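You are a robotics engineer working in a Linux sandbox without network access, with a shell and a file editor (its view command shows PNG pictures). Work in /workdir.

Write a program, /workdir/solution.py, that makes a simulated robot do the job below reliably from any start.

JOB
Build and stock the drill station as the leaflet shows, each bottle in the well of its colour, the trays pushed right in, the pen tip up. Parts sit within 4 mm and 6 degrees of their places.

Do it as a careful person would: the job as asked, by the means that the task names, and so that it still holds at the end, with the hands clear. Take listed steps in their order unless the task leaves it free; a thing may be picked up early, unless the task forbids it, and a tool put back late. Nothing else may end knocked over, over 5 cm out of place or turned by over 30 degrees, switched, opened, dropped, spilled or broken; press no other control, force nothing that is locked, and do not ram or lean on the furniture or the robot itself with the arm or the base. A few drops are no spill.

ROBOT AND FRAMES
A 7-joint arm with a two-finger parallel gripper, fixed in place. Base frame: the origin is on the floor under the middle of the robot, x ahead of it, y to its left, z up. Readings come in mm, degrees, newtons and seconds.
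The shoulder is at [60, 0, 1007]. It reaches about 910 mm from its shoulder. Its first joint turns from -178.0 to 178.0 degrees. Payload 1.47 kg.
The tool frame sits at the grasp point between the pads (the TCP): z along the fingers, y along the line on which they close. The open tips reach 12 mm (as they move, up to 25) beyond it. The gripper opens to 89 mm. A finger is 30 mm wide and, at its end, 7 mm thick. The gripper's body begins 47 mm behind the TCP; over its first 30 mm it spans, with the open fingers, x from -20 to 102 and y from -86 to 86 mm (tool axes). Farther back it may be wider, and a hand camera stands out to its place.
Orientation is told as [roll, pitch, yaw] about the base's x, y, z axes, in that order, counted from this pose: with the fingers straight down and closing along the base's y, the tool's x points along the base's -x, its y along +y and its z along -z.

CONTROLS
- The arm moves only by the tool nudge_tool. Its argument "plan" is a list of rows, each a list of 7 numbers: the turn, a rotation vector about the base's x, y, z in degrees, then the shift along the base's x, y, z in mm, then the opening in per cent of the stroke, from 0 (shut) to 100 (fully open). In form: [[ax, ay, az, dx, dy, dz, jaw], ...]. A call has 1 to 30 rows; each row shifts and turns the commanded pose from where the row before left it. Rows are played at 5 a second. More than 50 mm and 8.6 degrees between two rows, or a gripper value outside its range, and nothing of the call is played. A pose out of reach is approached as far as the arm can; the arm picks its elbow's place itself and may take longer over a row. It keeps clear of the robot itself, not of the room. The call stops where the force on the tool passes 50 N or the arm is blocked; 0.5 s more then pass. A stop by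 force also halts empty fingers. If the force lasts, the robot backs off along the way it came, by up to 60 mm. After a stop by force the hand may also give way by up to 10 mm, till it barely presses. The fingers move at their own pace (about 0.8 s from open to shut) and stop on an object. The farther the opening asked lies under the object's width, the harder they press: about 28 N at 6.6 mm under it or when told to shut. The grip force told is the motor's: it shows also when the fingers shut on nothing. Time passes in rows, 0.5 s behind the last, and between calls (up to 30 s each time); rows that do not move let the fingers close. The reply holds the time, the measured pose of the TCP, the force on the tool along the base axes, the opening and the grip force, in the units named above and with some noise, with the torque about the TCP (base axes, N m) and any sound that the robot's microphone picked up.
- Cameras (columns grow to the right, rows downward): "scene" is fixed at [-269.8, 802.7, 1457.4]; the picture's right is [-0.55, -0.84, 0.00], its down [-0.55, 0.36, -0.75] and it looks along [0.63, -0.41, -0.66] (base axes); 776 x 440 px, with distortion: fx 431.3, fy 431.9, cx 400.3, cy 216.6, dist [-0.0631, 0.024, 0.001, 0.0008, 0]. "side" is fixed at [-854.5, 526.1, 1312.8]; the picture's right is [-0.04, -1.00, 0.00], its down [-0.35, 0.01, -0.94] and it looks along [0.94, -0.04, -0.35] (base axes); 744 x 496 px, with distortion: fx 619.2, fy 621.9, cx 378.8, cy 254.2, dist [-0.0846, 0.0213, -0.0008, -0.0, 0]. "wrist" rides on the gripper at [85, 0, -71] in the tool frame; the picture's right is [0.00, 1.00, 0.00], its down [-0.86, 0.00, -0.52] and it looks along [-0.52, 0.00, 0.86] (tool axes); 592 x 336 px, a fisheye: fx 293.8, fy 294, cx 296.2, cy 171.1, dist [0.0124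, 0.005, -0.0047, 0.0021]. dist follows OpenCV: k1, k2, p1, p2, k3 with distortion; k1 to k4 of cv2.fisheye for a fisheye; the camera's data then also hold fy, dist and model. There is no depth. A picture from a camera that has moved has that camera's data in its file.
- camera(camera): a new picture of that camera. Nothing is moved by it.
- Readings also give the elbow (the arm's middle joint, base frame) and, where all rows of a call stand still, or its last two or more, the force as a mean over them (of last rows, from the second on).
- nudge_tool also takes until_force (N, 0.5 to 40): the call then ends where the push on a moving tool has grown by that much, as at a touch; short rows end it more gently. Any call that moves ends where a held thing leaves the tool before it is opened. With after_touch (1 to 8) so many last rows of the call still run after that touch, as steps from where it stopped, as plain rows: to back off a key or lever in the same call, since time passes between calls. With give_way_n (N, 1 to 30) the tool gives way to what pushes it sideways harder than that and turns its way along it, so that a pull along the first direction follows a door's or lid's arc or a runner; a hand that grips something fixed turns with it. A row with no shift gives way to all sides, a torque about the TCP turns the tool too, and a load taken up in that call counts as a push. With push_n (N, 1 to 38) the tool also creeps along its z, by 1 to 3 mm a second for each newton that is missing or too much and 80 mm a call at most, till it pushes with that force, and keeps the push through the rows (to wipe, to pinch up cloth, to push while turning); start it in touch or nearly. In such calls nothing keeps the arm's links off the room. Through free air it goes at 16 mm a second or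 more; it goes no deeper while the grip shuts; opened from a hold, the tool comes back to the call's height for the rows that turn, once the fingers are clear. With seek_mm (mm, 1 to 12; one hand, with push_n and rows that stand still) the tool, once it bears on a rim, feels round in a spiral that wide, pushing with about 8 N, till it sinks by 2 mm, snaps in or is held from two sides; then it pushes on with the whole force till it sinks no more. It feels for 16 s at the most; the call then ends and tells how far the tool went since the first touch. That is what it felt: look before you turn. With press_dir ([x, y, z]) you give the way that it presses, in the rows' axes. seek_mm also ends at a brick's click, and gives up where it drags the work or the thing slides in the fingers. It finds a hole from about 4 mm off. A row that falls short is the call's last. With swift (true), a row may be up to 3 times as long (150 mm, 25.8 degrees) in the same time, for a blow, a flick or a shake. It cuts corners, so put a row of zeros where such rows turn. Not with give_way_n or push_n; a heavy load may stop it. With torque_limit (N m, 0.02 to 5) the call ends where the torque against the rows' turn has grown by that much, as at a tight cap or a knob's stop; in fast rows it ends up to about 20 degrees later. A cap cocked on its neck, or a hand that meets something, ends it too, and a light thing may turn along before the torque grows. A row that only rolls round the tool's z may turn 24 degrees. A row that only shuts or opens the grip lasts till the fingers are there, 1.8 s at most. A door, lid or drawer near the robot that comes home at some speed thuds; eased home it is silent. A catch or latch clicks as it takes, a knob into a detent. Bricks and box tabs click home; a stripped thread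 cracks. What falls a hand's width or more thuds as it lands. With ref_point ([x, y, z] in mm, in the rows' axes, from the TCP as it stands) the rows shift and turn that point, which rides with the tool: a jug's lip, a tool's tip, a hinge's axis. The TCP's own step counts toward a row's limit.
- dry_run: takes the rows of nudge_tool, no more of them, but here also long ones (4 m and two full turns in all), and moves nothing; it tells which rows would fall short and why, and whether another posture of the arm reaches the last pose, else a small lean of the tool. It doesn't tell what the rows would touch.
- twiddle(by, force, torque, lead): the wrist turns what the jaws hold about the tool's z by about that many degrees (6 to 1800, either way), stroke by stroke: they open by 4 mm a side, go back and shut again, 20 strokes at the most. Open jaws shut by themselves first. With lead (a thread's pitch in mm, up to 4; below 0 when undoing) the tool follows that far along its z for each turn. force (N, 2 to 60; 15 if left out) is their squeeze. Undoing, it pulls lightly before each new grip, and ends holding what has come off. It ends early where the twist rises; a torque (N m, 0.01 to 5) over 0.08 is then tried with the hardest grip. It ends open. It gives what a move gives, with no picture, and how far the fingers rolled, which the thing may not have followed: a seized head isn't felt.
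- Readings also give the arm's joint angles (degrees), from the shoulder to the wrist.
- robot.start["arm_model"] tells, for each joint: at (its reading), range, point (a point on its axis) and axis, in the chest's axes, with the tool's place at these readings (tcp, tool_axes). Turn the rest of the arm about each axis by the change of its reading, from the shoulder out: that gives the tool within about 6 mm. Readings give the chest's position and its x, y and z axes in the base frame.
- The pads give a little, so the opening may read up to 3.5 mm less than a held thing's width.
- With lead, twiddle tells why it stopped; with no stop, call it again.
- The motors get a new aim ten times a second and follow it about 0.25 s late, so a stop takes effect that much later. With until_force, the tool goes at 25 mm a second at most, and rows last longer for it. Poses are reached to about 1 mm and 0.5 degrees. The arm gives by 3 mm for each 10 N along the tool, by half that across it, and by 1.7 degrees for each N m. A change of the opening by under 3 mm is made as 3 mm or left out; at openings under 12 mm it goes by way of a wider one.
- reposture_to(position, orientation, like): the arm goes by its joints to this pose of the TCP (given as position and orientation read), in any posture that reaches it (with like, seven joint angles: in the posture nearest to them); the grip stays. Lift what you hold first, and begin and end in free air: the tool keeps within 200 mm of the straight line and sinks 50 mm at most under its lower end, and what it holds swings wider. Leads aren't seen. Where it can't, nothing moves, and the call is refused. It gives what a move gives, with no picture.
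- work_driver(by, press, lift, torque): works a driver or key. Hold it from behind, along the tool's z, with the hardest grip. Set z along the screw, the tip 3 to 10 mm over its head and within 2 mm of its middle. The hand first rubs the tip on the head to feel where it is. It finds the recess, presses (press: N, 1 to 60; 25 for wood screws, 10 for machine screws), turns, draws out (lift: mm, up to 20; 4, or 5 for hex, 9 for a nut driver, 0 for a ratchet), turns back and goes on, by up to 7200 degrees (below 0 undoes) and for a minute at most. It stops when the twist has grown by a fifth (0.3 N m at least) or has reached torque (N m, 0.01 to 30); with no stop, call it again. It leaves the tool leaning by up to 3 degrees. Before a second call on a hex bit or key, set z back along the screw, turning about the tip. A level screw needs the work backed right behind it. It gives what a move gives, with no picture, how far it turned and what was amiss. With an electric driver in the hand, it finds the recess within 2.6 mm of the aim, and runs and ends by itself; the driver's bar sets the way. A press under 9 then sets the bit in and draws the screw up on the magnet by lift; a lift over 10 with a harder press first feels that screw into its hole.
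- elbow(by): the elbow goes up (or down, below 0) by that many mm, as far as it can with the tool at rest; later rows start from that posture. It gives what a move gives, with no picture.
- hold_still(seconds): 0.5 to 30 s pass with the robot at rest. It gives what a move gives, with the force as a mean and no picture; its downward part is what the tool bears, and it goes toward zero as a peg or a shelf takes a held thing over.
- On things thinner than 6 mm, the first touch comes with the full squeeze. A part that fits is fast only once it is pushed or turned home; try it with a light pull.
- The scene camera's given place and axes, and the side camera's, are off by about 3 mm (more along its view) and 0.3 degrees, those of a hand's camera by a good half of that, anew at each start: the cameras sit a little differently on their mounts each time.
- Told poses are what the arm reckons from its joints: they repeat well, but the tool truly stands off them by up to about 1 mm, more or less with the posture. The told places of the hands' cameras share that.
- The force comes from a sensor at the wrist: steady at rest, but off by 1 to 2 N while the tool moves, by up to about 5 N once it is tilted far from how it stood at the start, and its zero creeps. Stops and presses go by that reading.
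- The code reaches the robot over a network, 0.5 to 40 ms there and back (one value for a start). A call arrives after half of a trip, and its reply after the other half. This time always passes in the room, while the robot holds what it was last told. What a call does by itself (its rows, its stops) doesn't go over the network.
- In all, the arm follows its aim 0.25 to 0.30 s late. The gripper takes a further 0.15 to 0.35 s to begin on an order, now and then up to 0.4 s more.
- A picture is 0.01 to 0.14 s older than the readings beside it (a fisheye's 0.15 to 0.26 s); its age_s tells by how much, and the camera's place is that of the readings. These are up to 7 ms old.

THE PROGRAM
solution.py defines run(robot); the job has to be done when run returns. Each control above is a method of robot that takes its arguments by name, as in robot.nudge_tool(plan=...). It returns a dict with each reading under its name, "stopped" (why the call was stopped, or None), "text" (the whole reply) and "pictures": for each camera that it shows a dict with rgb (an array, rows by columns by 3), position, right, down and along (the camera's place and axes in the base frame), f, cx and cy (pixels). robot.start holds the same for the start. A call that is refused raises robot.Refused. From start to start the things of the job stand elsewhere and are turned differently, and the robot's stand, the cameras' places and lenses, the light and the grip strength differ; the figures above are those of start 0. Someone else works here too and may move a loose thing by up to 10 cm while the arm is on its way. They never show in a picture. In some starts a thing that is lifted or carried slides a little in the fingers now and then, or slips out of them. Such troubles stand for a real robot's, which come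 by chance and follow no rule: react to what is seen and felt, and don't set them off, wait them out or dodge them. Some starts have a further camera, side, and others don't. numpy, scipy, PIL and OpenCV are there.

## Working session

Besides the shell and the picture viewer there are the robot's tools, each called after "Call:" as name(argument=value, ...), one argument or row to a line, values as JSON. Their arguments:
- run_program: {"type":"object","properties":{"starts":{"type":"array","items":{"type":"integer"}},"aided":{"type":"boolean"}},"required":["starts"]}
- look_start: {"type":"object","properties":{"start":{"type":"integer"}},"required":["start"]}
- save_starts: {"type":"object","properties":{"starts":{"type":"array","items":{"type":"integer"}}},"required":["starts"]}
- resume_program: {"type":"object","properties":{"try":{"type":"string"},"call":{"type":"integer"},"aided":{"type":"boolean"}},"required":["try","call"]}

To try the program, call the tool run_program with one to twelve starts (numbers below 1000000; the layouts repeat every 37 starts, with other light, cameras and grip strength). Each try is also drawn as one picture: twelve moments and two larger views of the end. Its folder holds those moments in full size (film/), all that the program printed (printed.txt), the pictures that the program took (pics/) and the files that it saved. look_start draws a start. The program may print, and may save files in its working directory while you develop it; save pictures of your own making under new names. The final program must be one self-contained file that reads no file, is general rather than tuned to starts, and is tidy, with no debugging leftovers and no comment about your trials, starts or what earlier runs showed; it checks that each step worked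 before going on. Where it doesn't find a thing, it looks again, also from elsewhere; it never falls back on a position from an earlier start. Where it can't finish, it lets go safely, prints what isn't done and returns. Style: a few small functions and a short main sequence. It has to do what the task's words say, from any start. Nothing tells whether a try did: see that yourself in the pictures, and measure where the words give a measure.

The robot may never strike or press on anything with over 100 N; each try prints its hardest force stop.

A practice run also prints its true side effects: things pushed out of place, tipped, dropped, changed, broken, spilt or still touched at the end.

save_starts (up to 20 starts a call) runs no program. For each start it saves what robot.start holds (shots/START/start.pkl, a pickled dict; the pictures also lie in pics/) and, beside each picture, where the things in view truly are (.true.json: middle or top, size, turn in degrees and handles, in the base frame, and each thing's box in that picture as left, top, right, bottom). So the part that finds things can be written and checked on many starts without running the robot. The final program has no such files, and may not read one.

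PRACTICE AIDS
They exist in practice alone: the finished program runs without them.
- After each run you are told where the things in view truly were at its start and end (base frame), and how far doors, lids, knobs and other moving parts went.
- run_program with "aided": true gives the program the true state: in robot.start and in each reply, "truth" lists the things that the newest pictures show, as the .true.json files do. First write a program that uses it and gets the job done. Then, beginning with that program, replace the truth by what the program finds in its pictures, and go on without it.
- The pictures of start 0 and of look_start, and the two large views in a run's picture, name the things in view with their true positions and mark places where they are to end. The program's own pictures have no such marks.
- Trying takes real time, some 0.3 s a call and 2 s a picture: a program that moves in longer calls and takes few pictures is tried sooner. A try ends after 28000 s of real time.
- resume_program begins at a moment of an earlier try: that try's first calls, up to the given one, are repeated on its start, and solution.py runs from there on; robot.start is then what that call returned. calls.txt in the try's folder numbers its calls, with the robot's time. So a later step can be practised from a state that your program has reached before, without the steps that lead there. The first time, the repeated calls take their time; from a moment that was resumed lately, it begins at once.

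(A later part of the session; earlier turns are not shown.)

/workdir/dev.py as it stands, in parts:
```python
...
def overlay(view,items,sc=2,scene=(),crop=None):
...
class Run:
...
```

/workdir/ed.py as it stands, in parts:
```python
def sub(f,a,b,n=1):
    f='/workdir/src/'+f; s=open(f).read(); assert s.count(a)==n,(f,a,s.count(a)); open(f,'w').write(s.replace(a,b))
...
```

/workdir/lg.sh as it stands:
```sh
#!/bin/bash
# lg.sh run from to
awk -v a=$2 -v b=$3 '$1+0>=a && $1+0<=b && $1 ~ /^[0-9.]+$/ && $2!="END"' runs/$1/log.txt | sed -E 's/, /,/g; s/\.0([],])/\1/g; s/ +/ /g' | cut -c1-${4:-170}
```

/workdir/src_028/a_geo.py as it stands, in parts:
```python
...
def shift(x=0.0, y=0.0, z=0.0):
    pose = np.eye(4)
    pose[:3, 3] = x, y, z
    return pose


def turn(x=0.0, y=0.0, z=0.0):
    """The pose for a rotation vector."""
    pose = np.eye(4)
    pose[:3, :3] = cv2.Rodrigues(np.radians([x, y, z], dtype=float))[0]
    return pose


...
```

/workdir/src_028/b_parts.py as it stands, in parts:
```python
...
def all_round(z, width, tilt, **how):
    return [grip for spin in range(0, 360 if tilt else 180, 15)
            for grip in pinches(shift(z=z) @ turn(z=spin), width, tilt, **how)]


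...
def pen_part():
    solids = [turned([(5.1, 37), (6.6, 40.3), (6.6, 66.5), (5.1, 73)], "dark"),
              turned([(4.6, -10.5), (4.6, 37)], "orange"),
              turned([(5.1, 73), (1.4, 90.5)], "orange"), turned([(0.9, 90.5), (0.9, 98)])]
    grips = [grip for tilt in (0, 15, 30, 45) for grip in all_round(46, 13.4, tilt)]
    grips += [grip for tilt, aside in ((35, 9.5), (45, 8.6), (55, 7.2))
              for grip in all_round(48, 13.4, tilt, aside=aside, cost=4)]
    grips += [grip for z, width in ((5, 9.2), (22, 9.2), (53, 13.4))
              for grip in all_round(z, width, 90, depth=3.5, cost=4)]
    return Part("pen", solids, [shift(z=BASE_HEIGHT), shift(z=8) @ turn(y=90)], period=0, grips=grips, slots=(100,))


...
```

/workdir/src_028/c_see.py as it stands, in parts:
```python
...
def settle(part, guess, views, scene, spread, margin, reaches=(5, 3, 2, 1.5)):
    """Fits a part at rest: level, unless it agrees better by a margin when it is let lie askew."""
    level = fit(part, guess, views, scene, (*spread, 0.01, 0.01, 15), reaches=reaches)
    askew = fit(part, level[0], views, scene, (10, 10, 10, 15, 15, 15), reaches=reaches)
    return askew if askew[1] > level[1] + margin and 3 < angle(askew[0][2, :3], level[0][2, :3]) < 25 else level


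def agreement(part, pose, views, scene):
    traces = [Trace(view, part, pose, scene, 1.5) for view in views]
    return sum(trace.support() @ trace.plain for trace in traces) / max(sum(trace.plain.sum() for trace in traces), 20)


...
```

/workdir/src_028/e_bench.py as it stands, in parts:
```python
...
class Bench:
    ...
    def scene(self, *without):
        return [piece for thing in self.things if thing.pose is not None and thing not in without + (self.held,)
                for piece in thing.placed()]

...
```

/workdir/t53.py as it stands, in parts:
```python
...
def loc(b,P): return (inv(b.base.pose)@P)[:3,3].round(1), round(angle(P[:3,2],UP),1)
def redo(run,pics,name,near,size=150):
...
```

```bash
cd /workdir && python - <<'E'
from ed import *
sub('b_parts.py','''    grips += [grip for tilt, aside in ((35, 9.5), (45, 8.6), (55, 7.2))
              for grip in all_round(48, 13.4, tilt, aside=aside, cost=4)]
''','''    grips += [grip for z, tilt, aside in ((48, 35, 9.5), (48, 45, 8.6), (48, 55, 7.2),
                                          (58, 110, -4), (58, 125, -7.2), (58, 135, -8.6), (58, 145, -9.5))
              for grip in all_round(z, 13.4, tilt, aside=aside, cost=4)]
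''')
E
time python t63.py
```

```text
[[  1.   -0.3   0.   -7.3]
 [  0.3   1.   -0.  224. ]
 [ -0.    0.    1.  -16.7]
 [  0.    0.    0.    1. ]] [  83. -609.  245.    1.]
1222.3 [200. 119.  -6.] dist 738.0 dir [-0.02  0.96 -0.28] {'reach': 64, 'ok': 23, 'hand': 29} (np.float64(17.9), False, 19)
1339.4 [197. 142. -14.] dist 760.0 dir [ 0.17  0.98 -0.07] {'reach': 82, 'ok': 6, 'hand': 40} (np.float64(17.6), False, 16)
1419.1 [204. 148. -14.] dist 767.0 dir [ 0.44  0.9  -0.06] {'reach': 82, 'ok': 4, 'hand': 41, 'ik': 1} (np.float64(18.8), False, 16)
1495.1 [194. 159. -15.] dist 776.0 dir [0.56 0.83 0.  ] {'reach': 82, 'hand': 40, 'ok': 4} (np.float64(20.5), False, 20)
1576.4 [171. 167. -15.] dist 781.0 dir [0.31 0.95 0.  ] {'reach': 88, 'ok': 4, 'hand': 33, 'pass': 1} (np.float64(20.2), False, 20)
1660.2 [150. 173. -15.] dist 785.0 dir [0.44 0.9  0.  ] {'reach': 90, 'hand': 34, 'ok': 2} (np.float64(23.0), False, 35)
1744.8 [157. 167. -15.] dist 780.0 dir [0.36 0.93 0.  ] {'reach': 90, 'ok': 4, 'hand': 32} (np.float64(20.2), False, 20)
1829.4 [131. 174. -15.] dist 784.0 dir [0.29 0.96 0.  ] {'reach': 90, 'ik': 2, 'hand': 33, 'ok': 1} (np.float64(22.5), False, 35)
1917.3 [ 99. 151. -15.] dist 761.0 dir [0.93 0.36 0.  ] {'reach': 88, 'hand': 38} None
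2004.0 [ 97. 147. -15.] dist 756.0 dir [0.48 0.87 0.  ] {'reach': 74, 'hand': 50, 'ok': 1, 'pass': 1} (np.float64(18.6), False, 20)
2086.5 [ 91. 147. -15.] dist 756.0 dir [0.1  0.99 0.  ] {'reach': 82, 'hand': 42, 'ok': 2} (np.float64(17.4), False, 20)
2169.2 [ 83. 143. -15.] dist 752.0 dir [0.26 0.97 0.  ] {'reach': 76, 'hand': 49, 'ok': 1} (np.float64(17.4), False, 20)
2256.9 [ 81. 143. -15.] dist 753.0 dir [0.48 0.87 0.  ] {'reach': 74, 'hand': 51, 'ok': 1} (np.float64(18.3), False, 20)
2329.8 [ 83. 142. -15.] dist 752.0 dir [0.48 0.87 0.  ] {'reach': 74, 'hand': 51, 'ok': 1} (np.float64(18.2), False, 20)
2378.8 [ 82. 142. -15.] dist 752.0 dir [0.48 0.87 0.  ] {'reach': 74, 'hand': 51, 'ok': 1} (np.float64(18.2), False, 20)
real	2m36.540s
user	2m36.419s
sys	0m0.055s
```

```bash
cd /workdir && grep -E "SETBACK|RAKE|PLAN" runs/028_start60/log.txt | cut -c1-110; grep -E "SETBACK|RAKE|PLAN.*tray|search.*tray" runs/028_start65/log.txt | cut -c1-130; python ends.py 028_start53 028_start54 028_start56 028_start57 028_start58 028_start60 028_start61 028_start63 028_start65 028_start67 028_start89; cat ends.py
```

```text
  37.6 PLAN red bottle  lean 0/0 cost 4.3 w 28.6 [89.0, 50.0, -0.0, 56.0, 0.0, 74.0, 23.0] [64.0, 37.0, -0.0, 
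 117.4 PLAN orange bottle  lean 0/0 cost 1.1 w 28.6 [9.0, 17.0, 0.0, 108.0, 0.0, 54.0, -36.0] [60.0, 34.0, -0.
 175.2 PLAN yellow bottle  lean 30/30 cost 9.9 w 28.6 [84.0, 53.0, -2.0, 63.0, -3.0, 34.0, 8.0] [61.0, 35.0, -
 229.7 PLAN green bottle  lean 0/0 cost 1.1 w 28.6 [20.0, 5.0, 0.0, 124.0, 0.0, 50.0, -39.0] [42.0, 30.0, 0.0,
 283.3 PLAN teal bottle  lean 0/0 cost 2.5 w 28.6 [93.0, 44.0, -0.0, 66.0, 0.0, 70.0, -40.0] [65.0, 28.0, 0.0,
 330.8 PLAN blue bottle  lean 0/0 cost 3.6 w 28.6 [17.0, 42.0, -0.0, 70.0, 0.0, 68.0, -28.0] [61.0, 26.0, -0.0
 386.8 PLAN purple bottle  lean 0/0 cost 0.6 w 28.6 [22.0, 29.0, -0.0, 91.0, 0.0, 60.0, 17.0] [46.0, 21.0, 0.0
 439.9 PLAN pink bottle  lean 15/15 cost 10.3 w 28.6 [88.0, 50.0, 0.0, 60.0, 1.0, 55.0, -2.0] [35.0, 15.0, 3.0
 492.5 PLAN left side  lean 0/0 cost 1.7 w 8.0 [36.0, 41.0, -0.0, 67.0, 0.0, 72.0, -11.0] [56.0, 29.0, -0.0, 8
 536.4 PLAN right side  lean 10/10 cost 5.9 w 8.0 [57.0, 41.0, -40.0, 79.0, 32.0, 61.0, 146.0] [50.0, 37.0, 0.
 590.4 PLAN back  lean 0/0 cost 8.2 w 6.0 [25.0, 53.0, -0.0, 47.0, 0.0, 80.0, 70.0] [53.0, 40.0, -0.0, 56.0, 0
 642.8 PLAN roof  lean 0/0 cost 2.4 w 44.0 [30.0, 21.0, 0.0, 112.0, 0.0, 47.0, 13.0] [53.0, 27.0, -0.0, 86.0, 
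 683.6 PLAN blue tray PARK[90.0, -135.0, -17.0]up1.0 lean 15/15 cost 5.3 w 13.8 [71.0, 48.0, -2.0, 72.0, -7.0,
 739.6 PLAN none blue tray
 739.6 RAKE blue tray [102.6, -115.2, 4.2] -1.5 [-14.2, -14.1, -0.0]
 798.3 PLAN none blue tray
 798.3 RAKE blue tray [90.8, -101.7, 4.2] -1.5 [-14.2, -14.1, -0.0]
 857.2 PLAN blue tray PARK[68.0, -181.0, -10.0]up-1.0 lean 18/18 cost 13.6 w 56.0 [46.0, 8.0, 3.0, 127.0, 24.0
 936.5 PLAN blue tray PARK[-22.0, -105.0, -17.0]up1.0 lean 0/0 cost 7.9 w 56.0 [52.0, 11.0, -1.0, 129.0, 0.0, 
1022.6 PLAN blue tray PARK[36.0, -108.0, -22.0]up0.0 lean 44/45 cost 19.6 w 56.0 [33.0, 11.0, 6.0, 137.0, 75.0
1113.9 PLAN blue tray  lean 50/40 cost 16.7 w 13.8 [28.0, 14.0, 1.0, 105.0, 46.0, 85.0, 56.0] [69.0, -8.0, 8.0
1210.2 PLAN pink tray  lean 15/15 cost 6.4 w 13.8 [99.0, 21.0, -5.0, 116.0, -18.0, 35.0, 67.0] [56.0, -14.0, 1
1274.6 PLAN yellow tray  lean 15/15 cost 6.2 w 13.8 [86.0, 39.0, -3.0, 87.0, -12.0, 43.0, 50.0] [56.0, -14.0, 
1336.6 PLAN teal tray  lean 15/15 cost 6.2 w 13.8 [91.0, 11.0, -4.0, 131.0, -21.0, 29.0, 62.0] [57.0, -15.0, 1
1395.6 PLAN pen  lean 15/15 cost 3.9 w 13.4 [19.0, 41.0, 1.0, 72.0, 4.0, 53.0, -17.0] [39.0, 29.0, 2.0, 90.0, 
1451.6 PLAN wax pot  lean 0/0 cost 2.5 w 32.4 [14.0, 34.0, -0.0, 91.0, 0.0, 55.0, -34.0] [53.0, 26.0, -0.0, 85
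  39.9  search blue tray 9 ([-227.3, 126.8, -16.0], 'yaw -1 tilt 0.0 score 0.66')
  39.9  search pink tray 9 ([-316.9, -27.0, -16.0], 'yaw -1 tilt 0.0 score 0.72')
  39.9  search yellow tray 9 ([-327.7, 3.6, -16.0], 'yaw -184 tilt 0.0 score 0.68')
  39.9  search teal tray 9 ([-136.0, -185.6, -20.3], 'yaw -135 tilt 4.9 score 0.58')
 849.3 PLAN blue tray  lean 15/15 cost 12.1 w 13.8 [53.0, 35.0, 29.0, 97.0, 145.0, -43.0, 52.0] [107.0, -31.0, -52.0, 140.0, 145.0
 916.0 PLAN pink tray  lean 15/15 cost 10.7 w 13.8 [91.0, -3.0, -1.0, 148.0, -24.0, 25.0, 62.0] [38.0, -45.0, -3.0, 166.0, 3.0, 44
 983.1 PLAN yellow tray PARK[30.0, -135.0, -17.0]up1.0 lean 0/0 cost 2.4 w 13.8 [73.0, 42.0, 0.0, 79.0, -0.0, 59.0, 27.0] [19.0, -
1054.2  search yellow tray 3 ([31.0, -133.4, -22.0], 'yaw 90 tilt 0.0 score 0.83')
1054.2 PLAN yellow tray  lean 15/15 cost 12.7 w 13.8 [11.0, 7.0, 1.0, 133.0, 15.0, 51.0, 42.0] [13.0, -48.0, 24.0, 165.0, 30.0, 49
1073.4 SETBACK the fingers met something at the yellow tray
1090.6  search yellow tray 3 ([30.9, -133.4, -22.0], 'yaw 90 tilt 0.0 score 0.79')
1090.6 PLAN yellow tray  lean 15/15 cost 12.7 w 13.8 [11.0, 7.0, 1.0, 133.0, 15.0, 51.0, 42.0] [13.0, -48.0, 24.0, 165.0, 30.0, 49
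1108.7 SETBACK the fingers met something at the yellow tray
1125.9  search yellow tray 3 ([30.9, -133.4, -22.0], 'yaw 90 tilt 0.0 score 0.79')
1125.9 RAKE yellow tray [165.6, -121.2, 4.2] -1.5 [-19.7, -3.5, -0.0]
1165.8  search yellow tray 3 ([14.5, -133.3, -22.0], 'yaw 89 tilt 0.0 score 0.81')
1165.8 PLAN yellow tray  lean 15/15 cost 12.7 w 13.8 [13.0, 5.0, 1.0, 135.0, 16.0, 50.0, 43.0] [13.0, -48.0, 24.0, 165.0, 30.0, 49
1244.8 PLAN teal tray  lean 13/15 cost 10.4 w 13.8 [73.0, 9.0, -0.0, 128.0, -1.0, 56.0, -22.0] [12.0, -49.0, 23.0, 164.0, 29.0, 51
import sys,glob
from PIL import Image, ImageDraw
runs=sys.argv[1:]
W,H=592,336
sheet=Image.new('RGB',(W*3,H*((len(runs)+2)//3)))
for i,r in enumerate(runs):
    f=sorted(glob.glob(f'runs/{r}/pics/*wrist.png'))[-1]
    c=Image.open(f).convert('RGB').resize((W,H)); ImageDraw.Draw(c).text((4,320),r,fill=(255,0,0))
    sheet.paste(c,(W*(i%3),H*(i//3)))
sheet.save('a.png')
```

```bash
cd /workdir && ./lg.sh 028_start60 683 745 170 | grep -v "swing" ; grep -E "search" runs/028_start60/log.txt | awk '$1>600'; ./lg.sh 028_start65 1054 1075 170
```

```text
 683.6 fit track_base base pic 68 score 0.82 d [-0.2,0.1,0] [-0,-0,-0]
 683.6 fit misfit roof pic 68 score 0.83 d [0.3,0.1,0.7] [0.3,0.4,-0.1]
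 683.6 MISFIT roof 0.19 [0.3,-7.9,94.2]
 683.6 PLAN blue tray PARK[90,-135,-17]up1.0 lean 15/15 cost 5.3 w 13.8 [71,48,-2,72,-7,46,31] [50,9,3,126,21,45,-98]
 688.7 grip 29.8 -> 29.9 0.0 F [0,0.6,0.1]
 691.5 fit take blue tray pic 69 score 0.63 d [0.2,-0.3,0.2] [-0,0,-0.2]
 692.4 glide [-189.8,62.1,72.3] err [-0.5,-0,-0.6] [0.1,0.1,0.3] F [-0.2,0.5,0.2] w 29.9 J-7,31 
 696.6 glide [-189.1,62.5,45.1] err [0.3,0.4,0.1] [-0.3,0,0.2] F [0,0.6,0.2] w 29.9 J-7,31 5 
 697.3 fit take blue tray pic 70 score 0.78 d [0,-0.1,0.1] [0,0,0.2]
 698.1 glide [-189.1,62.4,45.1] err [0.3,0.4,0.1] [-0.3,0,0] F [0,0.6,0] w 29.9 J-7,31 
 700.0 glide [-189.5,62.2,19.7] err [-0,0.2,0.5] [-0.3,0.1,0.1] F [-0.1,0.5,0] w 29.9 J-8,31 5 
 702.0 glide [-189.5,62.2,13] err [-0,0.2,-0.2] [-0.3,0,0] F [-0.1,0.6,0.2] w 29.9 J-8,31 3 
 703.3 grip 0 -> 14.0 27.9 F [0.2,0.5,0.9]
 705.2 glide [-189.4,62.6,33.1] err [0.1,0.5,-0.1] [-0.3,0.1,0.1] F [-0.1,0.4,-0.2] w 14.0 J-8,31 
 706.1 glide [-189,62.2,73.5] err [0.5,0.1,0.3] [-0.4,0,0] F [-0.1,0.3,-0.4] w 14.0 J-7,30 
 718.5 fit tried blue tray pic 71 score 0.51 d [0.4,-0.1,-0] [0.1,-0.3,0.2]
 718.5 fit tried blue tray pic 71 score 0.60 d [0.1,-0,-0.9] [0.1,0.7,0.3]
 719.6 glide [-16.9,-134.9,96.4] err [0,-0.2,-0.1] [-0.1,-0.2,0.2] F [0.1,0.4,-0.3] w 14.0 J23,-100 
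 723.4 glide [-16.8,-134.9,21.2] err [0.1,-0.2,0.6] [-0.1,-0.2,0.2] F [0.2,0.5,-0.2] w 14.0 J26,-105 6 
 726.3 glide [-16.4,-134.1,12.5] err [0.5,0.5,12.4] [-0,-0.5,-0] F [0.4,0.2,1] w 14.0 J28,-106 3 STOP 12
 727.5 grip 23.8 -> 24.1 0.1 F [0,0.4,0]
 728.8 glide [-16.8,-134.9,37.2] err [-0.4,-0.7,-0.3] [0,0.5,0] F [0,0.2,-0.1] w 24.1 J27,-105 
 729.9 glide [-17,-135.3,95.4] err [-0.6,-1.2,-1.1] [0,0.5,0] F [0,0.4,-0.3] w 24.1 J24,-100 
 732.8 grip 89.0 -> 88.9 0.0 F [0.1,0.2,-0.2]
 739.6 search blue tray 3 ([89.1,-135.6,-7.3],'yaw -90 tilt 177.7 score 0.53')
 739.6 PLAN none blue tray
 739.6 RAKE blue tray [102.6,-115.2,4.2] -1.5 [-14.2,-14.1,-0]
 739.6  search blue tray 3 ([89.1, -135.6, -7.3], 'yaw -90 tilt 177.7 score 0.53')
 798.3  search blue tray 3 ([75.1, -139.4, -5.6], 'yaw -91 tilt 175.4 score 0.48')
 857.2  search blue tray 3 ([68.6, -151.9, -9.6], 'yaw -96 tilt 175.9 score 0.44')
 936.5  search blue tray 3 ([67.8, -181.9, -22.0], 'yaw -141 tilt 0.0 score 0.60')
1022.6  search blue tray 3 ([-22.7, -105.0, -10.3], 'yaw 60 tilt 178.1 score 0.46')
1113.9  search blue tray 3 ([25.1, -108.7, -22.0], 'yaw -161 tilt 90.0 score 0.45')
1054.2 search yellow tray 3 ([31,-133.4,-22],'yaw 90 tilt 0.0 score 0.83')
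1054.2 PLAN yellow tray lean 15/15 cost 12.7 w 13.8 [11,7,1,133,15,51,42] [13,-48,24,165,30,49,144]
1058.8 grip 29.8 -> 29.0 0.1 F [-0.2,0.7,0.6]
1060.0 swing [152.9,-134,67.5] err [0,0.3,0.1] [-0.2,0.2,0.1] F [0.3,0.6,0.4] w 29.0 J[16,7,-4,132,16,51,41] dJ 5 
1061.5 fit take yellow tray pic 97 score 0.76 d [-0.3,-0.4,0.3] [-0,0,0]
1062.4 glide [152.4,-133.9,67.7] err [-0.1,0.8,0.3] [-0.1,0,0.1] F [-0.1,0.7,0.3] w 29.0 J15,41 
1066.7 glide [152.7,-134.4,39.5] err [0.2,0.2,-0.3] [-0.1,0,0.1] F [-0.2,0.6,0.9] w 29.0 J16,40 5 
1067.5 fit take yellow tray pic 98 score 0.56 d [-0.7,-0.1,-0.3] [-0,-0,0.3]
1068.3 glide [151.3,-134.3,39.6] err [-0.6,0.1,-0.2] [-0.1,0,-0.2] F [0.1,0.8,0.9] w 29.0 J16,40 
1072.2 glide [151.7,-134.6,13.4] err [-0.2,-0.2,-0.1] [0.1,0.1,0] F [-0.1,1,0.6] w 29.0 J17,39 5 
1073.4 glide [152.1,-134.4,12.1] err [0.2,-0,4.6] [0.1,0.1,0] F [0,0.8,0.9] w 29.0 J17,39 3 STOP 4
1073.4 SETBACK the fingers met something at the yellow tray
1074.6 grip 39.0 -> 39.2 0.1 F [0.1,0.7,0.7]
```

View /workdir/a.png

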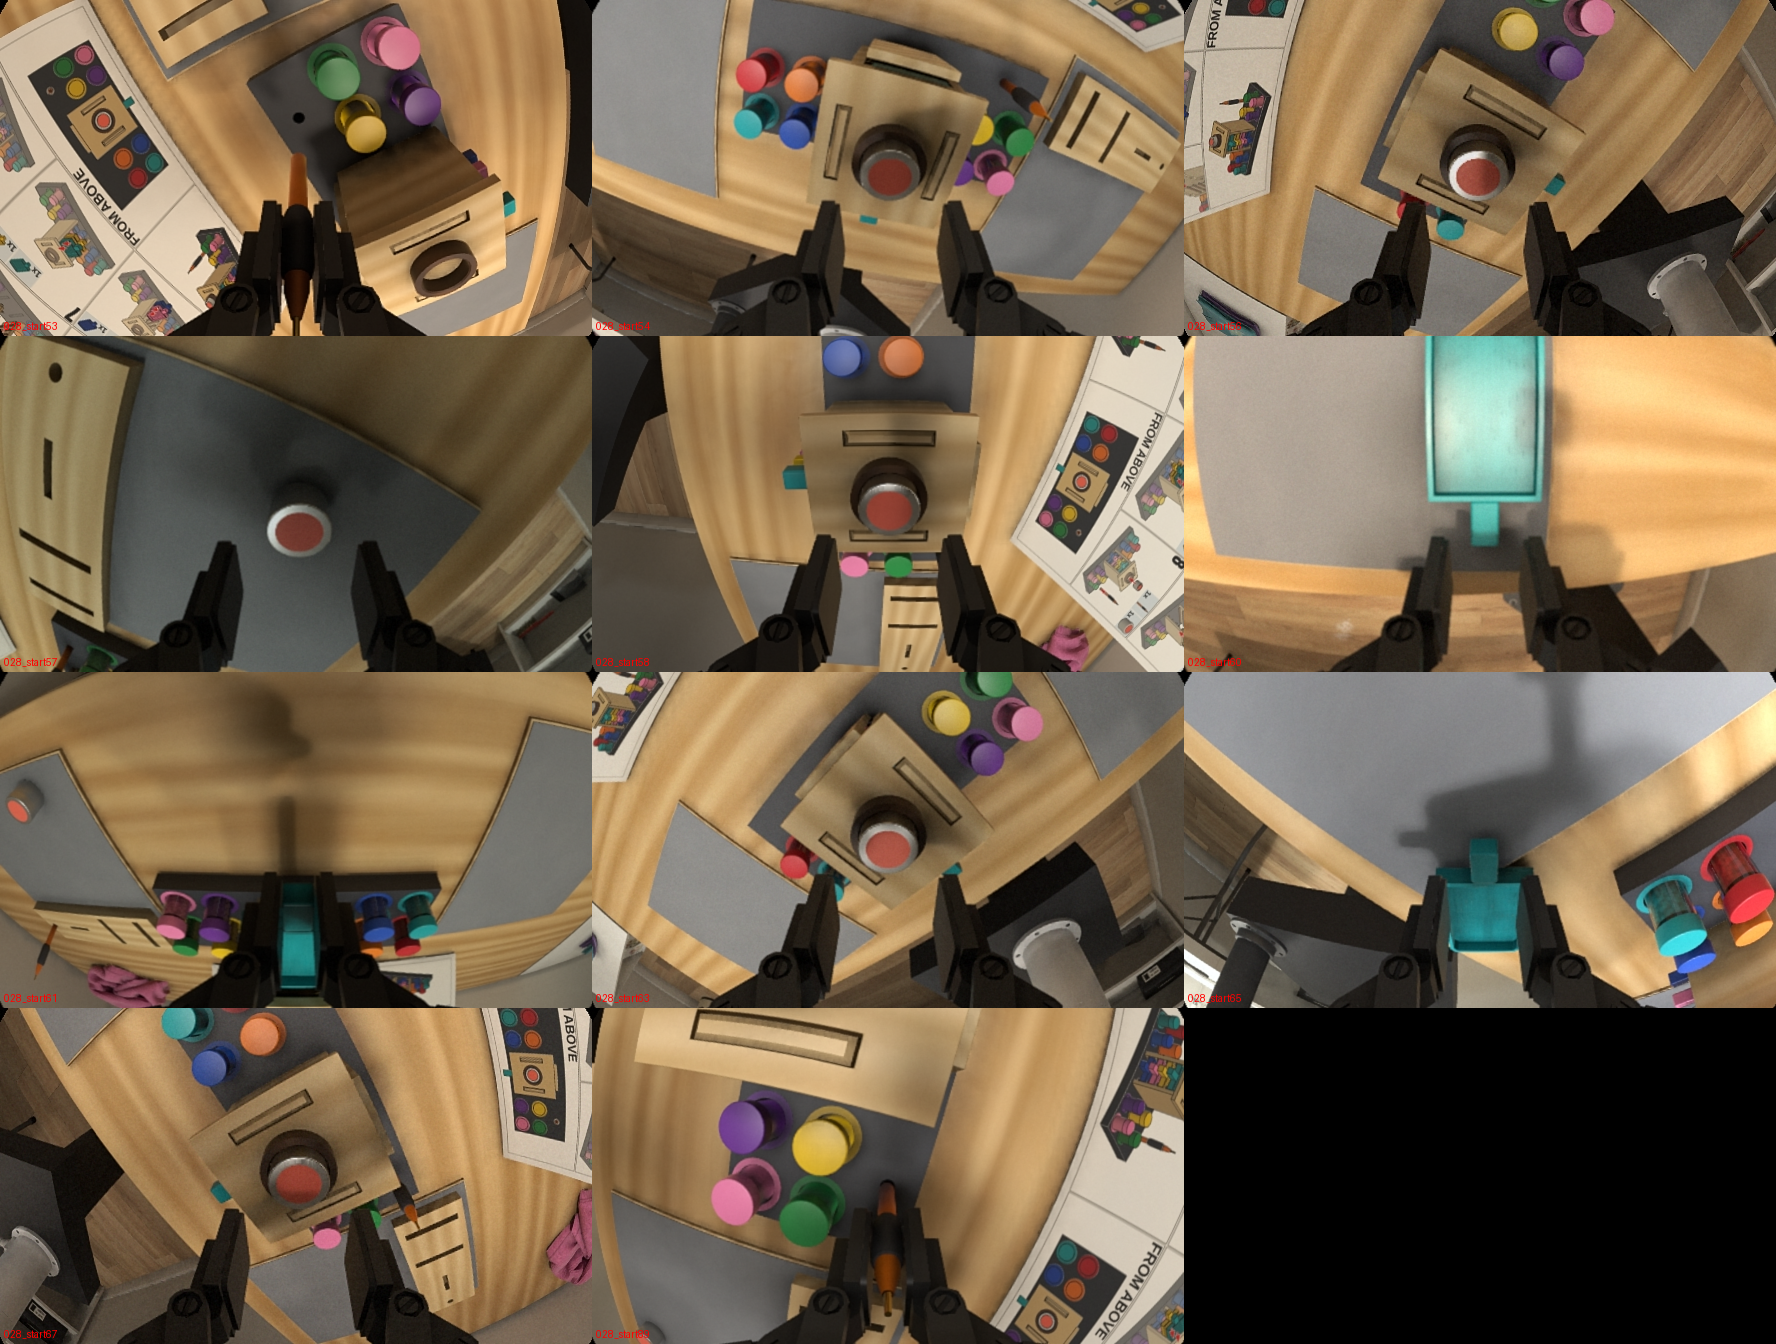

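```bash
cd /workdir && cat src/c_see.py; ls runs/028_start60/pics | wc -l; cat t53.py
```

```text
# ---------------------------------------------------------------- seeing

# hue, how far it may stray, least and most saturation
COLOURS = {"red": (0, 9, 0.4, 1), "orange": (23, 7, 0.5, 1), "yellow": (52, 14, 0.42, 1), "green": (128, 20, 0.2, 1),
           "teal": (177, 18, 0.15, 1), "blue": (227, 18, 0.22, 1), "purple": (280, 20, 0.2, 1),
           "pink": (339, 20, 0.17, 0.56), "wood": (36, 12, 0.2, 1), "wax": (6, 11, 0.3, 1)}
BLURS = (3, 3, 2, 2, 1.5, 1.5, 1, 1)
CHANCE = np.random.default_rng(0)


class View:
    """One picture with its camera."""

    def __init__(self, picture, hand=()):
        self.lens, self.hand = picture, list(hand)
        self.rgb = cv2.GaussianBlur(picture["rgb"].astype(np.float32), (0, 0), 0.7)
        self.tones = 150 * np.log(self.rgb + 50)     # edges in the shade count as much as those in the light
        self.told = shift(*picture["position"])
        self.told[:3, :3] = np.transpose([picture[axis] for axis in ("right", "down", "along")])
        self.correct(np.eye(4), np.ones(3))

    def correct(self, mount, balance):
        """Takes in how the camera truly sits on its mount, and its colour cast."""
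        self.pose, self.balance, self.likeness = self.told @ mount, balance, {}

    def project(self, points, pose=None):
        x, y, z = np.moveaxis(carry(inv(self.pose if pose is None else pose), points), -1, 0)
        k, radius = self.lens["dist"], np.hypot(x, y) + 1e-9
        if self.lens["model"] == "fisheye":
            off = np.arctan2(radius, z)
            scale = off * np.polyval([*k[::-1], 1], off ** 2) / radius
        else:
            z = np.maximum(z, radius / 2)
            scale = np.polyval([k[4], k[1], k[0], 1], (radius / z) ** 2) / z
        return np.stack([self.lens["f"] * x * scale + self.lens["cx"],
                         self.lens["fy"] * y * scale + self.lens["cy"]], -1)

    def contains(self, pixels):
        margin = np.minimum(pixels, np.array(self.rgb.shape[1::-1]) - 1 - pixels)
        return (margin.min(-1) > 3) & (margin.sum(-1) > 30)

    @cached_property
    def edges(self):
        """The picture's edges, their directions as doubled angles, blurred less and less."""
        slope = (cv2.Sobel(self.tones, -1, 1, 0) + 1j * cv2.Sobel(self.tones, -1, 0, 1)) / 8
        field = (slope ** 2).sum(2) / ((abs(slope) ** 2).sum(2) + 100)
        return [cv2.GaussianBlur(np.float32(np.dstack([field.real, field.imag])), (0, 0), blur) for blur in BLURS]

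    def colour(self, name):
        """How well each pixel has the colour, from 0 to 1."""
        if name not in self.likeness:
            hue, saturation, value = cv2.split(cv2.cvtColor(self.rgb * np.float32(self.balance), cv2.COLOR_RGB2HSV))
            if name == "dark":
                match = np.clip((95 - value) / 30, 0, 1)
            elif name == "white":
                match = np.clip((value - 110) / 40, 0, 1) * np.clip((0.25 - saturation) / 0.1, 0, 1)
            else:
                middle, stray, least, most = COLOURS[name]
                stray = stray * np.clip(60 / (value + 1), 1, 2.5)       # hues are unsure in the shade
                match = (np.clip(2.5 - 2 * abs((hue - middle + 180) % 360 - 180) / stray, 0, 1)
                         * np.clip(np.minimum(saturation - least, most - saturation) / 0.1 + 0.5, 0, 1))
            self.likeness[name] = match
        return self.likeness[name]


def sample(image, pixels):
    pixels = np.float32(pixels)
    return cv2.remap(image, pixels[..., 0], pixels[..., 1], cv2.INTER_LINEAR, borderMode=cv2.BORDER_REPLICATE)


def hidden(eye, points, solids):
    """Which points have one of the (solid, pose) between them and the eye."""
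    rays, found = unit(points - eye), np.zeros(len(points), bool)
    for solid, pose in solids:
        near = norm(np.cross(rays, carry(pose, solid.centre) - eye), axis=1) < solid.radius
        if near.any():
            into = inv(pose)
            found[near] |= solid.crossing(carry(into, eye), carry(into, points[near])) < 1
    return found


def outline(part, pose, eye):
    """Points on the outlines that the part shows to the eye: place, tangent and which piece."""
    eye, pieces = carry(inv(pose), eye), part.solids + part.marks
    rows = []
    for index, piece in enumerate(pieces):
        chosen = piece.showing(eye, pose[2, :3]) & (piece.plain > 0)
        points, tangents = piece.points[chosen], piece.tangents[chosen]
        shown = piece.window.crossing(eye, points) < 1 if piece.window else np.ones(len(points), bool)
        for solid in part.solids[bool(piece.window):]:
            merges = solid is not piece and solid.colour and (solid.colour, solid.plain) == (piece.colour, piece.plain)
            shown &= solid.crossing(eye, points) >= (np.inf if merges else 1)
        rows.append(np.c_[points, tangents, np.full(len(points), index)][shown])
    rows = np.vstack(rows)
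    return rows[:, :3], rows[:, 3:6], rows[:, 6].astype(int)


class Trace:
    """A part's outline in one view, matched to the edges found within reach (pixels) of it."""

    def __init__(self, view, part, pose, scene, reach):
        eye, self.view, self.pieces = view.pose[:3, 3], view, part.solids + part.marks
        points, tangents, index = outline(part, pose, eye)
        pixels = view.project(carry(pose, points))
        keep = view.contains(pixels)
        keep[keep] = ~hidden(eye, carry(pose, points[keep]), view.hand + scene)
        self.points, self.index, self.pixels = points[keep], index[keep], pixels[keep]
        along = unit(view.project(carry(pose, self.points + 0.1 * tangents[keep])) - self.pixels)
        centres = view.project(carry(pose, np.array([piece.centre for piece in self.pieces])))
        across = along[:, ::-1] * [-1, 1]
        self.outward = across * np.sign(((self.pixels - centres[self.index]) * across).sum(1, keepdims=True))
        self.grain = np.maximum(0.6 * view.lens["f"] / norm(carry(pose, self.points) - eye, axis=1), 1)
        self.plain = np.array([piece.plain for piece in self.pieces])[self.index]
        self.offset, self.strength = self.search(along, reach) if keep.any() else (np.zeros(0),) * 2
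        self.weight = self.strength * self.plain

    def search(self, along, reach):
        steps = np.arange(-reach - 1, reach + 1.1, 0.5)
        outward, along = (way[:, None] * self.grain[:, None, None] for way in (self.outward, along))
        line = self.pixels[:, None] + steps[:, None] * outward
        left, right = (sample(self.view.tones, line + side * along) for side in (-0.7, 0.7))
        across = norm((left + right)[:, 2:] - (left + right)[:, :-2], axis=2) / 2
        askew = norm(left - right, axis=2)[:, 1:-1] / 1.4
        before, middle, after = across[:, :-2], across[:, 1:-1], across[:, 2:]
        peak = (middle >= before) & (middle > after) & (middle > 3) & (askew[:, 1:-1] < 0.6 * middle)
        merit = peak * np.sqrt(middle) * np.exp(-0.5 * (steps[2:-2] / reach) ** 2)
        best = np.arange(len(merit)), merit.argmax(1)
        bend = np.minimum(before[best] - 2 * middle[best] + after[best], -1e-6)
        fine = np.clip((before[best] - after[best]) / bend / 4, -0.25, 0.25)
        return steps[2:-2][best[1]] + fine, peak[best] * np.minimum(middle[best] / 10, 1)

    def errors(self, pose, camera=None):
        moved = self.view.project(carry(pose, self.points), camera) - self.pixels
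        return (moved * self.outward).sum(1) / self.grain - self.offset

    def support(self):
        """For each point, from 0 to 1: an edge lies right there, with the right colour inside."""
        support = np.sqrt(self.strength) * np.clip(2 - abs(self.offset) / 0.7, 0, 1)
        inside = (self.pixels - 1.8 * self.grain[:, None] * self.outward)[None]
        for index in set(self.index):
            if self.pieces[index].colour:
                match = sample(self.view.colour(self.pieces[index].colour), inside)[0]
                support = np.where(self.index == index, support * (0.2 + 0.8 * match), support)
        return support


first_of, score_of = itemgetter(0), itemgetter(1)


def robust_step(errors, weight, values, spread, scale):
    """One robust least-squares step on values that are expected within spread of zero."""
    now = errors(values)
    slopes = np.transpose([(errors(values + 0.01 * step) - now) / 0.01 for step in np.eye(len(values))])
    prior, change = (2 / np.array(spread)) ** 2, np.zeros(len(values))
    for _ in range(6):
        trust = weight / (1 + ((now + slopes @ change) / scale) ** 2)
        change = -np.linalg.solve(slopes.T @ (trust[:, None] * slopes) + np.diag(prior),
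                                  slopes.T @ (trust * now) + prior * values)
    return values + change


def fit(part, guess, views, scene, spread, pivot=None, reaches=(5, 3, 2, 1.5)):
    """Draws the part's outline onto the pictures' edges; returns the pose and how well it agrees.

    spread tells how far it may shift along and turn about the pivot's axes.
    """
    pivot = shift(*carry(guess, part.middle)) if pivot is None else pivot
    relative, values = inv(pivot) @ guess, np.zeros(6)

    def errors(step):
        pose = pivot @ twist(step) @ relative
        return np.concatenate([trace.errors(pose) for trace in traces])

    for reach in reaches:
        traces = [Trace(view, part, pivot @ twist(values) @ relative, scene, reach) for view in views]
        weight = np.concatenate([trace.weight for trace in traces])
        values = robust_step(errors, weight, values, spread, reach / 4)
    pose = pivot @ twist(values) @ relative
    return pose, agreement(part, pose, views, scene)


def grope(part, guess, views, scene):
    """Betters a rough guess by trying many poses round it, in a cloud that closes in on the best."""
    pivot = shift(*carry(guess, part.middle))
    traces = [trace for view in views if len((trace := Trace(view, part, guess, scene, 1)).points)]
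    middle, spread = np.zeros(6), np.diag([6, 6, 6, 8, 8, 8]) ** 2
    for stage in range(len(BLURS)):
        steps = CHANCE.multivariate_normal(middle, spread, 500)
        turns, merits = Rotation.from_rotvec(steps[:, 3:], degrees=True).as_matrix(), np.zeros(len(steps))
        for trace in traces:
            every = slice(None, None, 1 + len(trace.points) // 70)
            points = carry(inv(pivot) @ guess, trace.points[every]) @ turns.transpose(0, 2, 1) + steps[:, None, :3]
            found = sample(trace.view.edges[stage], trace.view.project(carry(pivot, points))) @ [1, -1j]
            merits += (found * (trace.outward[every] @ [1, 1j]) ** 2).real @ trace.plain[every]
        best = steps[np.argsort(-merits)[:25]]
        middle, spread = best.mean(0), 1.3 * np.cov(best.T)
    return pivot @ twist(middle) @ inv(pivot) @ guess


def best_fit(part, guesses, views, scene, spread, enough):
    """The best fit from several guesses, which are tried till one agrees well enough."""
    best = None, -1.0
    for guess in guesses:
        best = max(best, fit(part, guess, views, scene, spread), key=score_of)
        if best[1] > enough:
            break
    return best


def around(pose, radius):
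    return [pose] + [pose @ shift(x, y) for x, y in circle(radius, count=6)]


def settle(part, guess, views, scene, spread, margin, reaches=(5, 3, 2, 1.5)):
    """Fits a part at rest: level, unless it agrees better by a margin when it is let lie askew."""
    level = fit(part, guess, views, scene, (*spread, 0.01, 0.01, 15), reaches=reaches)
    askew = fit(part, level[0], views, scene, (10, 10, 10, 15, 15, 15), reaches=reaches)
    return askew if askew[1] > level[1] + margin and 3 < angle(askew[0][2, :3], level[0][2, :3]) < 25 else level


def agreement(part, pose, views, scene):
    traces = [Trace(view, part, pose, scene, 1.5) for view in views]
    return sum(trace.support() @ trace.plain for trace in traces) / max(sum(trace.plain.sum() for trace in traces), 20)


def silhouette(view, solids, grow):
    mask = np.zeros(view.rgb.shape[:2], np.uint8)
    for solid, pose in solids:
        cv2.fillConvexPoly(mask, cv2.convexHull(np.int32(view.project(carry(pose, solid.probes)).round())), 1)
    return cv2.dilate(mask, None, iterations=grow) > 0


def overspill(part, pose, view):
    """How much of the part's colour shows just outside its outline, from 0 to 1."""
    solids, colour = part.placed(pose), part.solids[0].colour
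    fringe = silhouette(view, solids, 7) & ~silhouette(view, solids, 2) & ~silhouette(view, view.hand, 6)
    return view.colour(colour)[fringe].mean() if colour and fringe.any() else 0.0


def evidence(views, points, colours):
    """Edge directions (as doubled angles) and colours that the views show on a level grid."""
    edges, seen = np.zeros(points.shape[:2], np.complex64), np.zeros(points.shape[:2], np.float32)
    tints = {colour: np.zeros_like(seen) for colour in colours}
    for view in views:
        pixels, eye = view.project(points), view.pose[:3, 3]
        coarse = points[::4, ::4]
        covered = hidden(eye, coarse.reshape(-1, 3), view.hand).reshape(coarse.shape[:2])
        covered = cv2.resize(np.float32(covered), seen.shape[::-1]) > 0
        weight = np.float32((view.contains(pixels) & ~covered) * unit(eye - points)[..., 2].clip(0) ** 2)
        image = cv2.GaussianBlur(sample(view.rgb, pixels), (0, 0), 0.6)
        slope = (cv2.Sobel(image, -1, 1, 0) + 1j * cv2.Sobel(image, -1, 0, 1)) / 8
        edges += weight * (slope ** 2).sum(2) / ((abs(slope) ** 2).sum(2) + 60)
        for colour in colours:
            tints[colour] += weight * sample(view.colour(colour), pixels)
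        seen += weight
    return edges / (seen + 0.3), {colour: tint / (seen + 0.3) for colour, tint in tints.items()}


def candidates(part, rest, views, area, size, cell):
    """Poses of a resting part within a level area (its frame and half sizes), the likeliest first."""
    pieces, rest = part.solids + part.marks, shift(*-carry(rest, part.middle)[:2]) @ rest
    points, tangents, index = outline(part, rest, np.array([0, 0, 1e5]))
    every = slice(None, None, 1 + len(points) // 120)
    points, tangents, index = carry(rest, points[every]), tangents[every] @ rest[:3, :3].T, index[every]
    places, normals = points[:, :2] @ [1, 1j], tangents[:, :2] @ [1j, -1]
    inward = carry(rest, np.array([pieces[i].centre for i in index]))[:, :2] @ [1, 1j] - places
    normals = -normals * np.sign((normals * inward.conj()).real)
    rim = int(abs(places).max() / cell) + 4
    xs, ys = (cell * np.arange(-int(half / cell) - rim, int(half / cell) + rim + 1) for half in size)
    levels = points[:, 2].max() - 4 * cell * np.round((points[:, 2].max() - points[:, 2]) / (4 * cell))
    colours = {piece.colour for piece in pieces} - {None, "wood", "dark"}
    maps = {z: evidence(views, carry(area, np.dstack(np.broadcast_arrays(xs, ys[:, None], z))), colours)
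            for z in set(levels)}

    def window(image, at):
        column, row = rim + round(at.real / cell), rim + round(at.imag / cell)
        return image[row:row + len(ys) - 2 * rim, column:column + len(xs) - 2 * rim]

    period = part.period if abs(rest[2, 2]) > 0.99 else 360
    best = heading = np.zeros((len(ys) - 2 * rim, len(xs) - 2 * rim), np.float32)
    for yaw in np.arange(0, max(period, 1), np.degrees(1.6 / rim)):
        spin, score = np.exp(1j * np.radians(yaw)), np.zeros_like(best)
        for at, normal, z, i in zip(places * spin, normals * spin, levels, index):
            edges, tints = maps[z]
            score += (window(edges, at) * np.complex64(normal.conj() ** 2)).real
            if pieces[i].colour in tints:
                tint = tints[pieces[i].colour]
                score += window(tint, at - 1.5 * cell * normal) - 0.7 * window(tint, at + 2.5 * cell * normal)
        heading, best = np.where(score > best, yaw, heading), np.maximum(score, best)
    rows, columns = np.nonzero((best == cv2.dilate(best, np.ones((5, 5)))) & (best > 0))
    order = np.argsort(-best[rows, columns])[:40]
    return [area @ shift(xs[rim + c], ys[rim + r]) @ turn(z=heading[r, c]) @ rest
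            for r, c in zip(rows[order], columns[order])]


def calibrate(base, views):
    """Measures the base's pose, and the hand camera's seat on its mount, from several views of the base."""
    start, values, traces = base.pose, np.zeros(12), []
    for view in views:
        pose, _ = best_fit(base, around(start, 6) + around(start, 12)[1:], [view], [], (20, 20, 10, 1, 1, 3), 0.85)
        traces.append(Trace(view, base, pose, [], 1.5))

    def errors(step):
        pose, mount = start @ twist(step[:6]), twist(step[6:])
        return np.concatenate([trace.errors(pose, trace.view.told @ mount) for trace in traces])

    weight = np.concatenate([trace.weight for trace in traces])
    for scale in (8, 4, 2):
        values = robust_step(errors, weight, values, [30, 30, 30, 0.01, 0.01, 30] + [3] * 3 + [0.17] * 3, scale)
    return start @ twist(values[:6]), twist(values[6:])


def colour_cast(base, views):
    """The gains that turn the base's plain middle grey."""
    spots = carry(base.pose, np.c_[circle(18, 0, TOWER_Y), np.zeros(24)])
    grey = np.mean([sample(view.rgb, view.project(spots)[None])[0] for view in views], (0, 1))
    return grey.mean() / grey


266
from dev import *
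import time
def loc(b,P): return (inv(b.base.pose)@P)[:3,3].round(1), round(angle(P[:3,2],UP),1)
def redo(run,pics,name,near,size=150):
    R=Run(run); b,N,S=rebuild(R,pics[-1]); p=N[name]; V=[R.view(i) for i in pics]
    for i in range(pics[0]):
        if p.slots and R.S[i]['poses'].get(name) is not None: p.berth=R.S[i]['poses'][name]; break
    p.pose=None; p.last_seen=carry(b.base.pose,np.array(near,float)); t=time.time()
    area=shift(*p.last_seen[:2]-b.table[:2,3])@b.table
    r=b.search(p,V,area,(size,min(size,320)))
    print(run,name,r,r and (loc(b,p.pose),round(agreement(p,p.pose,V,b.scene(p)),2)),'%.0fs'%(time.time()-t),flush=True)
    return b,p,S[name],V
if __name__=='__main__':
    b,p,seat,V=redo('022_start11',[57,58,59],'left side',(210,40,0))
    if p.pose is not None:
        pl=Planner(b,p).move(seat); print(pl and (pl.cost,lean(pl.taking.tool),pl.seat is seat))
        cv2.imwrite('a.png',np.hstack([overlay(v,[(p,p.pose)],2,b.scene(p),40)[:330,:330] if 0 else cv2.resize(overlay(v,[(p,p.pose)],2,b.scene(p),40),(400,400)) for v in V])[...,::-1])
    redo('022_start16',[17,18,19],'red bottle',(30,-135,0))
    redo('022_start16',[12,13,14],'red bottle',(30,-135,0))
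    R=Run('022_start6'); b,N,S=rebuild(R,97); print(misfit(b,N['pink tray'],S['pink tray'],[R.view(97)]),loc(b,N['pink tray'].pose))
```

```bash
cd /workdir && ls runs/028_start60/pics | tail -4; python - <<'E'
from dev import *
R=Run('028_start60'); print(len(R.S),len(R.files))
E
```

```text
991_wrist.json
991_wrist.png
995_wrist.json
995_wrist.png
130 130
```

```bash
cd /workdir && sed -i "s#f=sorted(glob.glob(f'runs/{r}/pics/\*wrist.png'))\[-1\]#f=max(glob.glob(f'runs/{r}/pics/*wrist.png'),key=lambda f:int(f.split('/')[-1].split('_')[0]))#" ends.py && cat > t64.py <<'E'
from t53 import *
b,p,seat,V=redo('028_start60',[72,73,74],'blue tray',(40,-135,0))
up=b.base.pose@shift(90,-135,-22)@turn(z=-90)
P,s=settle(p,up,V,b.scene(p),(10,10,10),0.04); print(loc(b,P),s,[agreement(p,P,[v],b.scene(p)) for v in V],[agreement(p,p.pose,[v],b.scene(p)) for v in V])
cv2.imwrite('a.png',np.vstack([np.hstack([cv2.resize(overlay(v,[(p,Q)],3,b.scene(p),40),(500,400)) for v in V]) for Q in (p.pose,P)])[...,::-1])
E
python t64.py
```

```text
028_start60 blue tray True ((array([  89. , -135.5,  -10.5]), np.float64(178.8)), np.float64(0.56)) 80s
(array([  89.2, -135.5,  -20.7]), np.float64(0.0)) 0.5877295414792448 [np.float64(0.49398509965939147), np.float64(0.6417898243163104), np.float64(0.6227543596049082)] [np.float64(0.5644024534426294), np.float64(0.536002569158553), np.float64(0.572988914779871)]
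```

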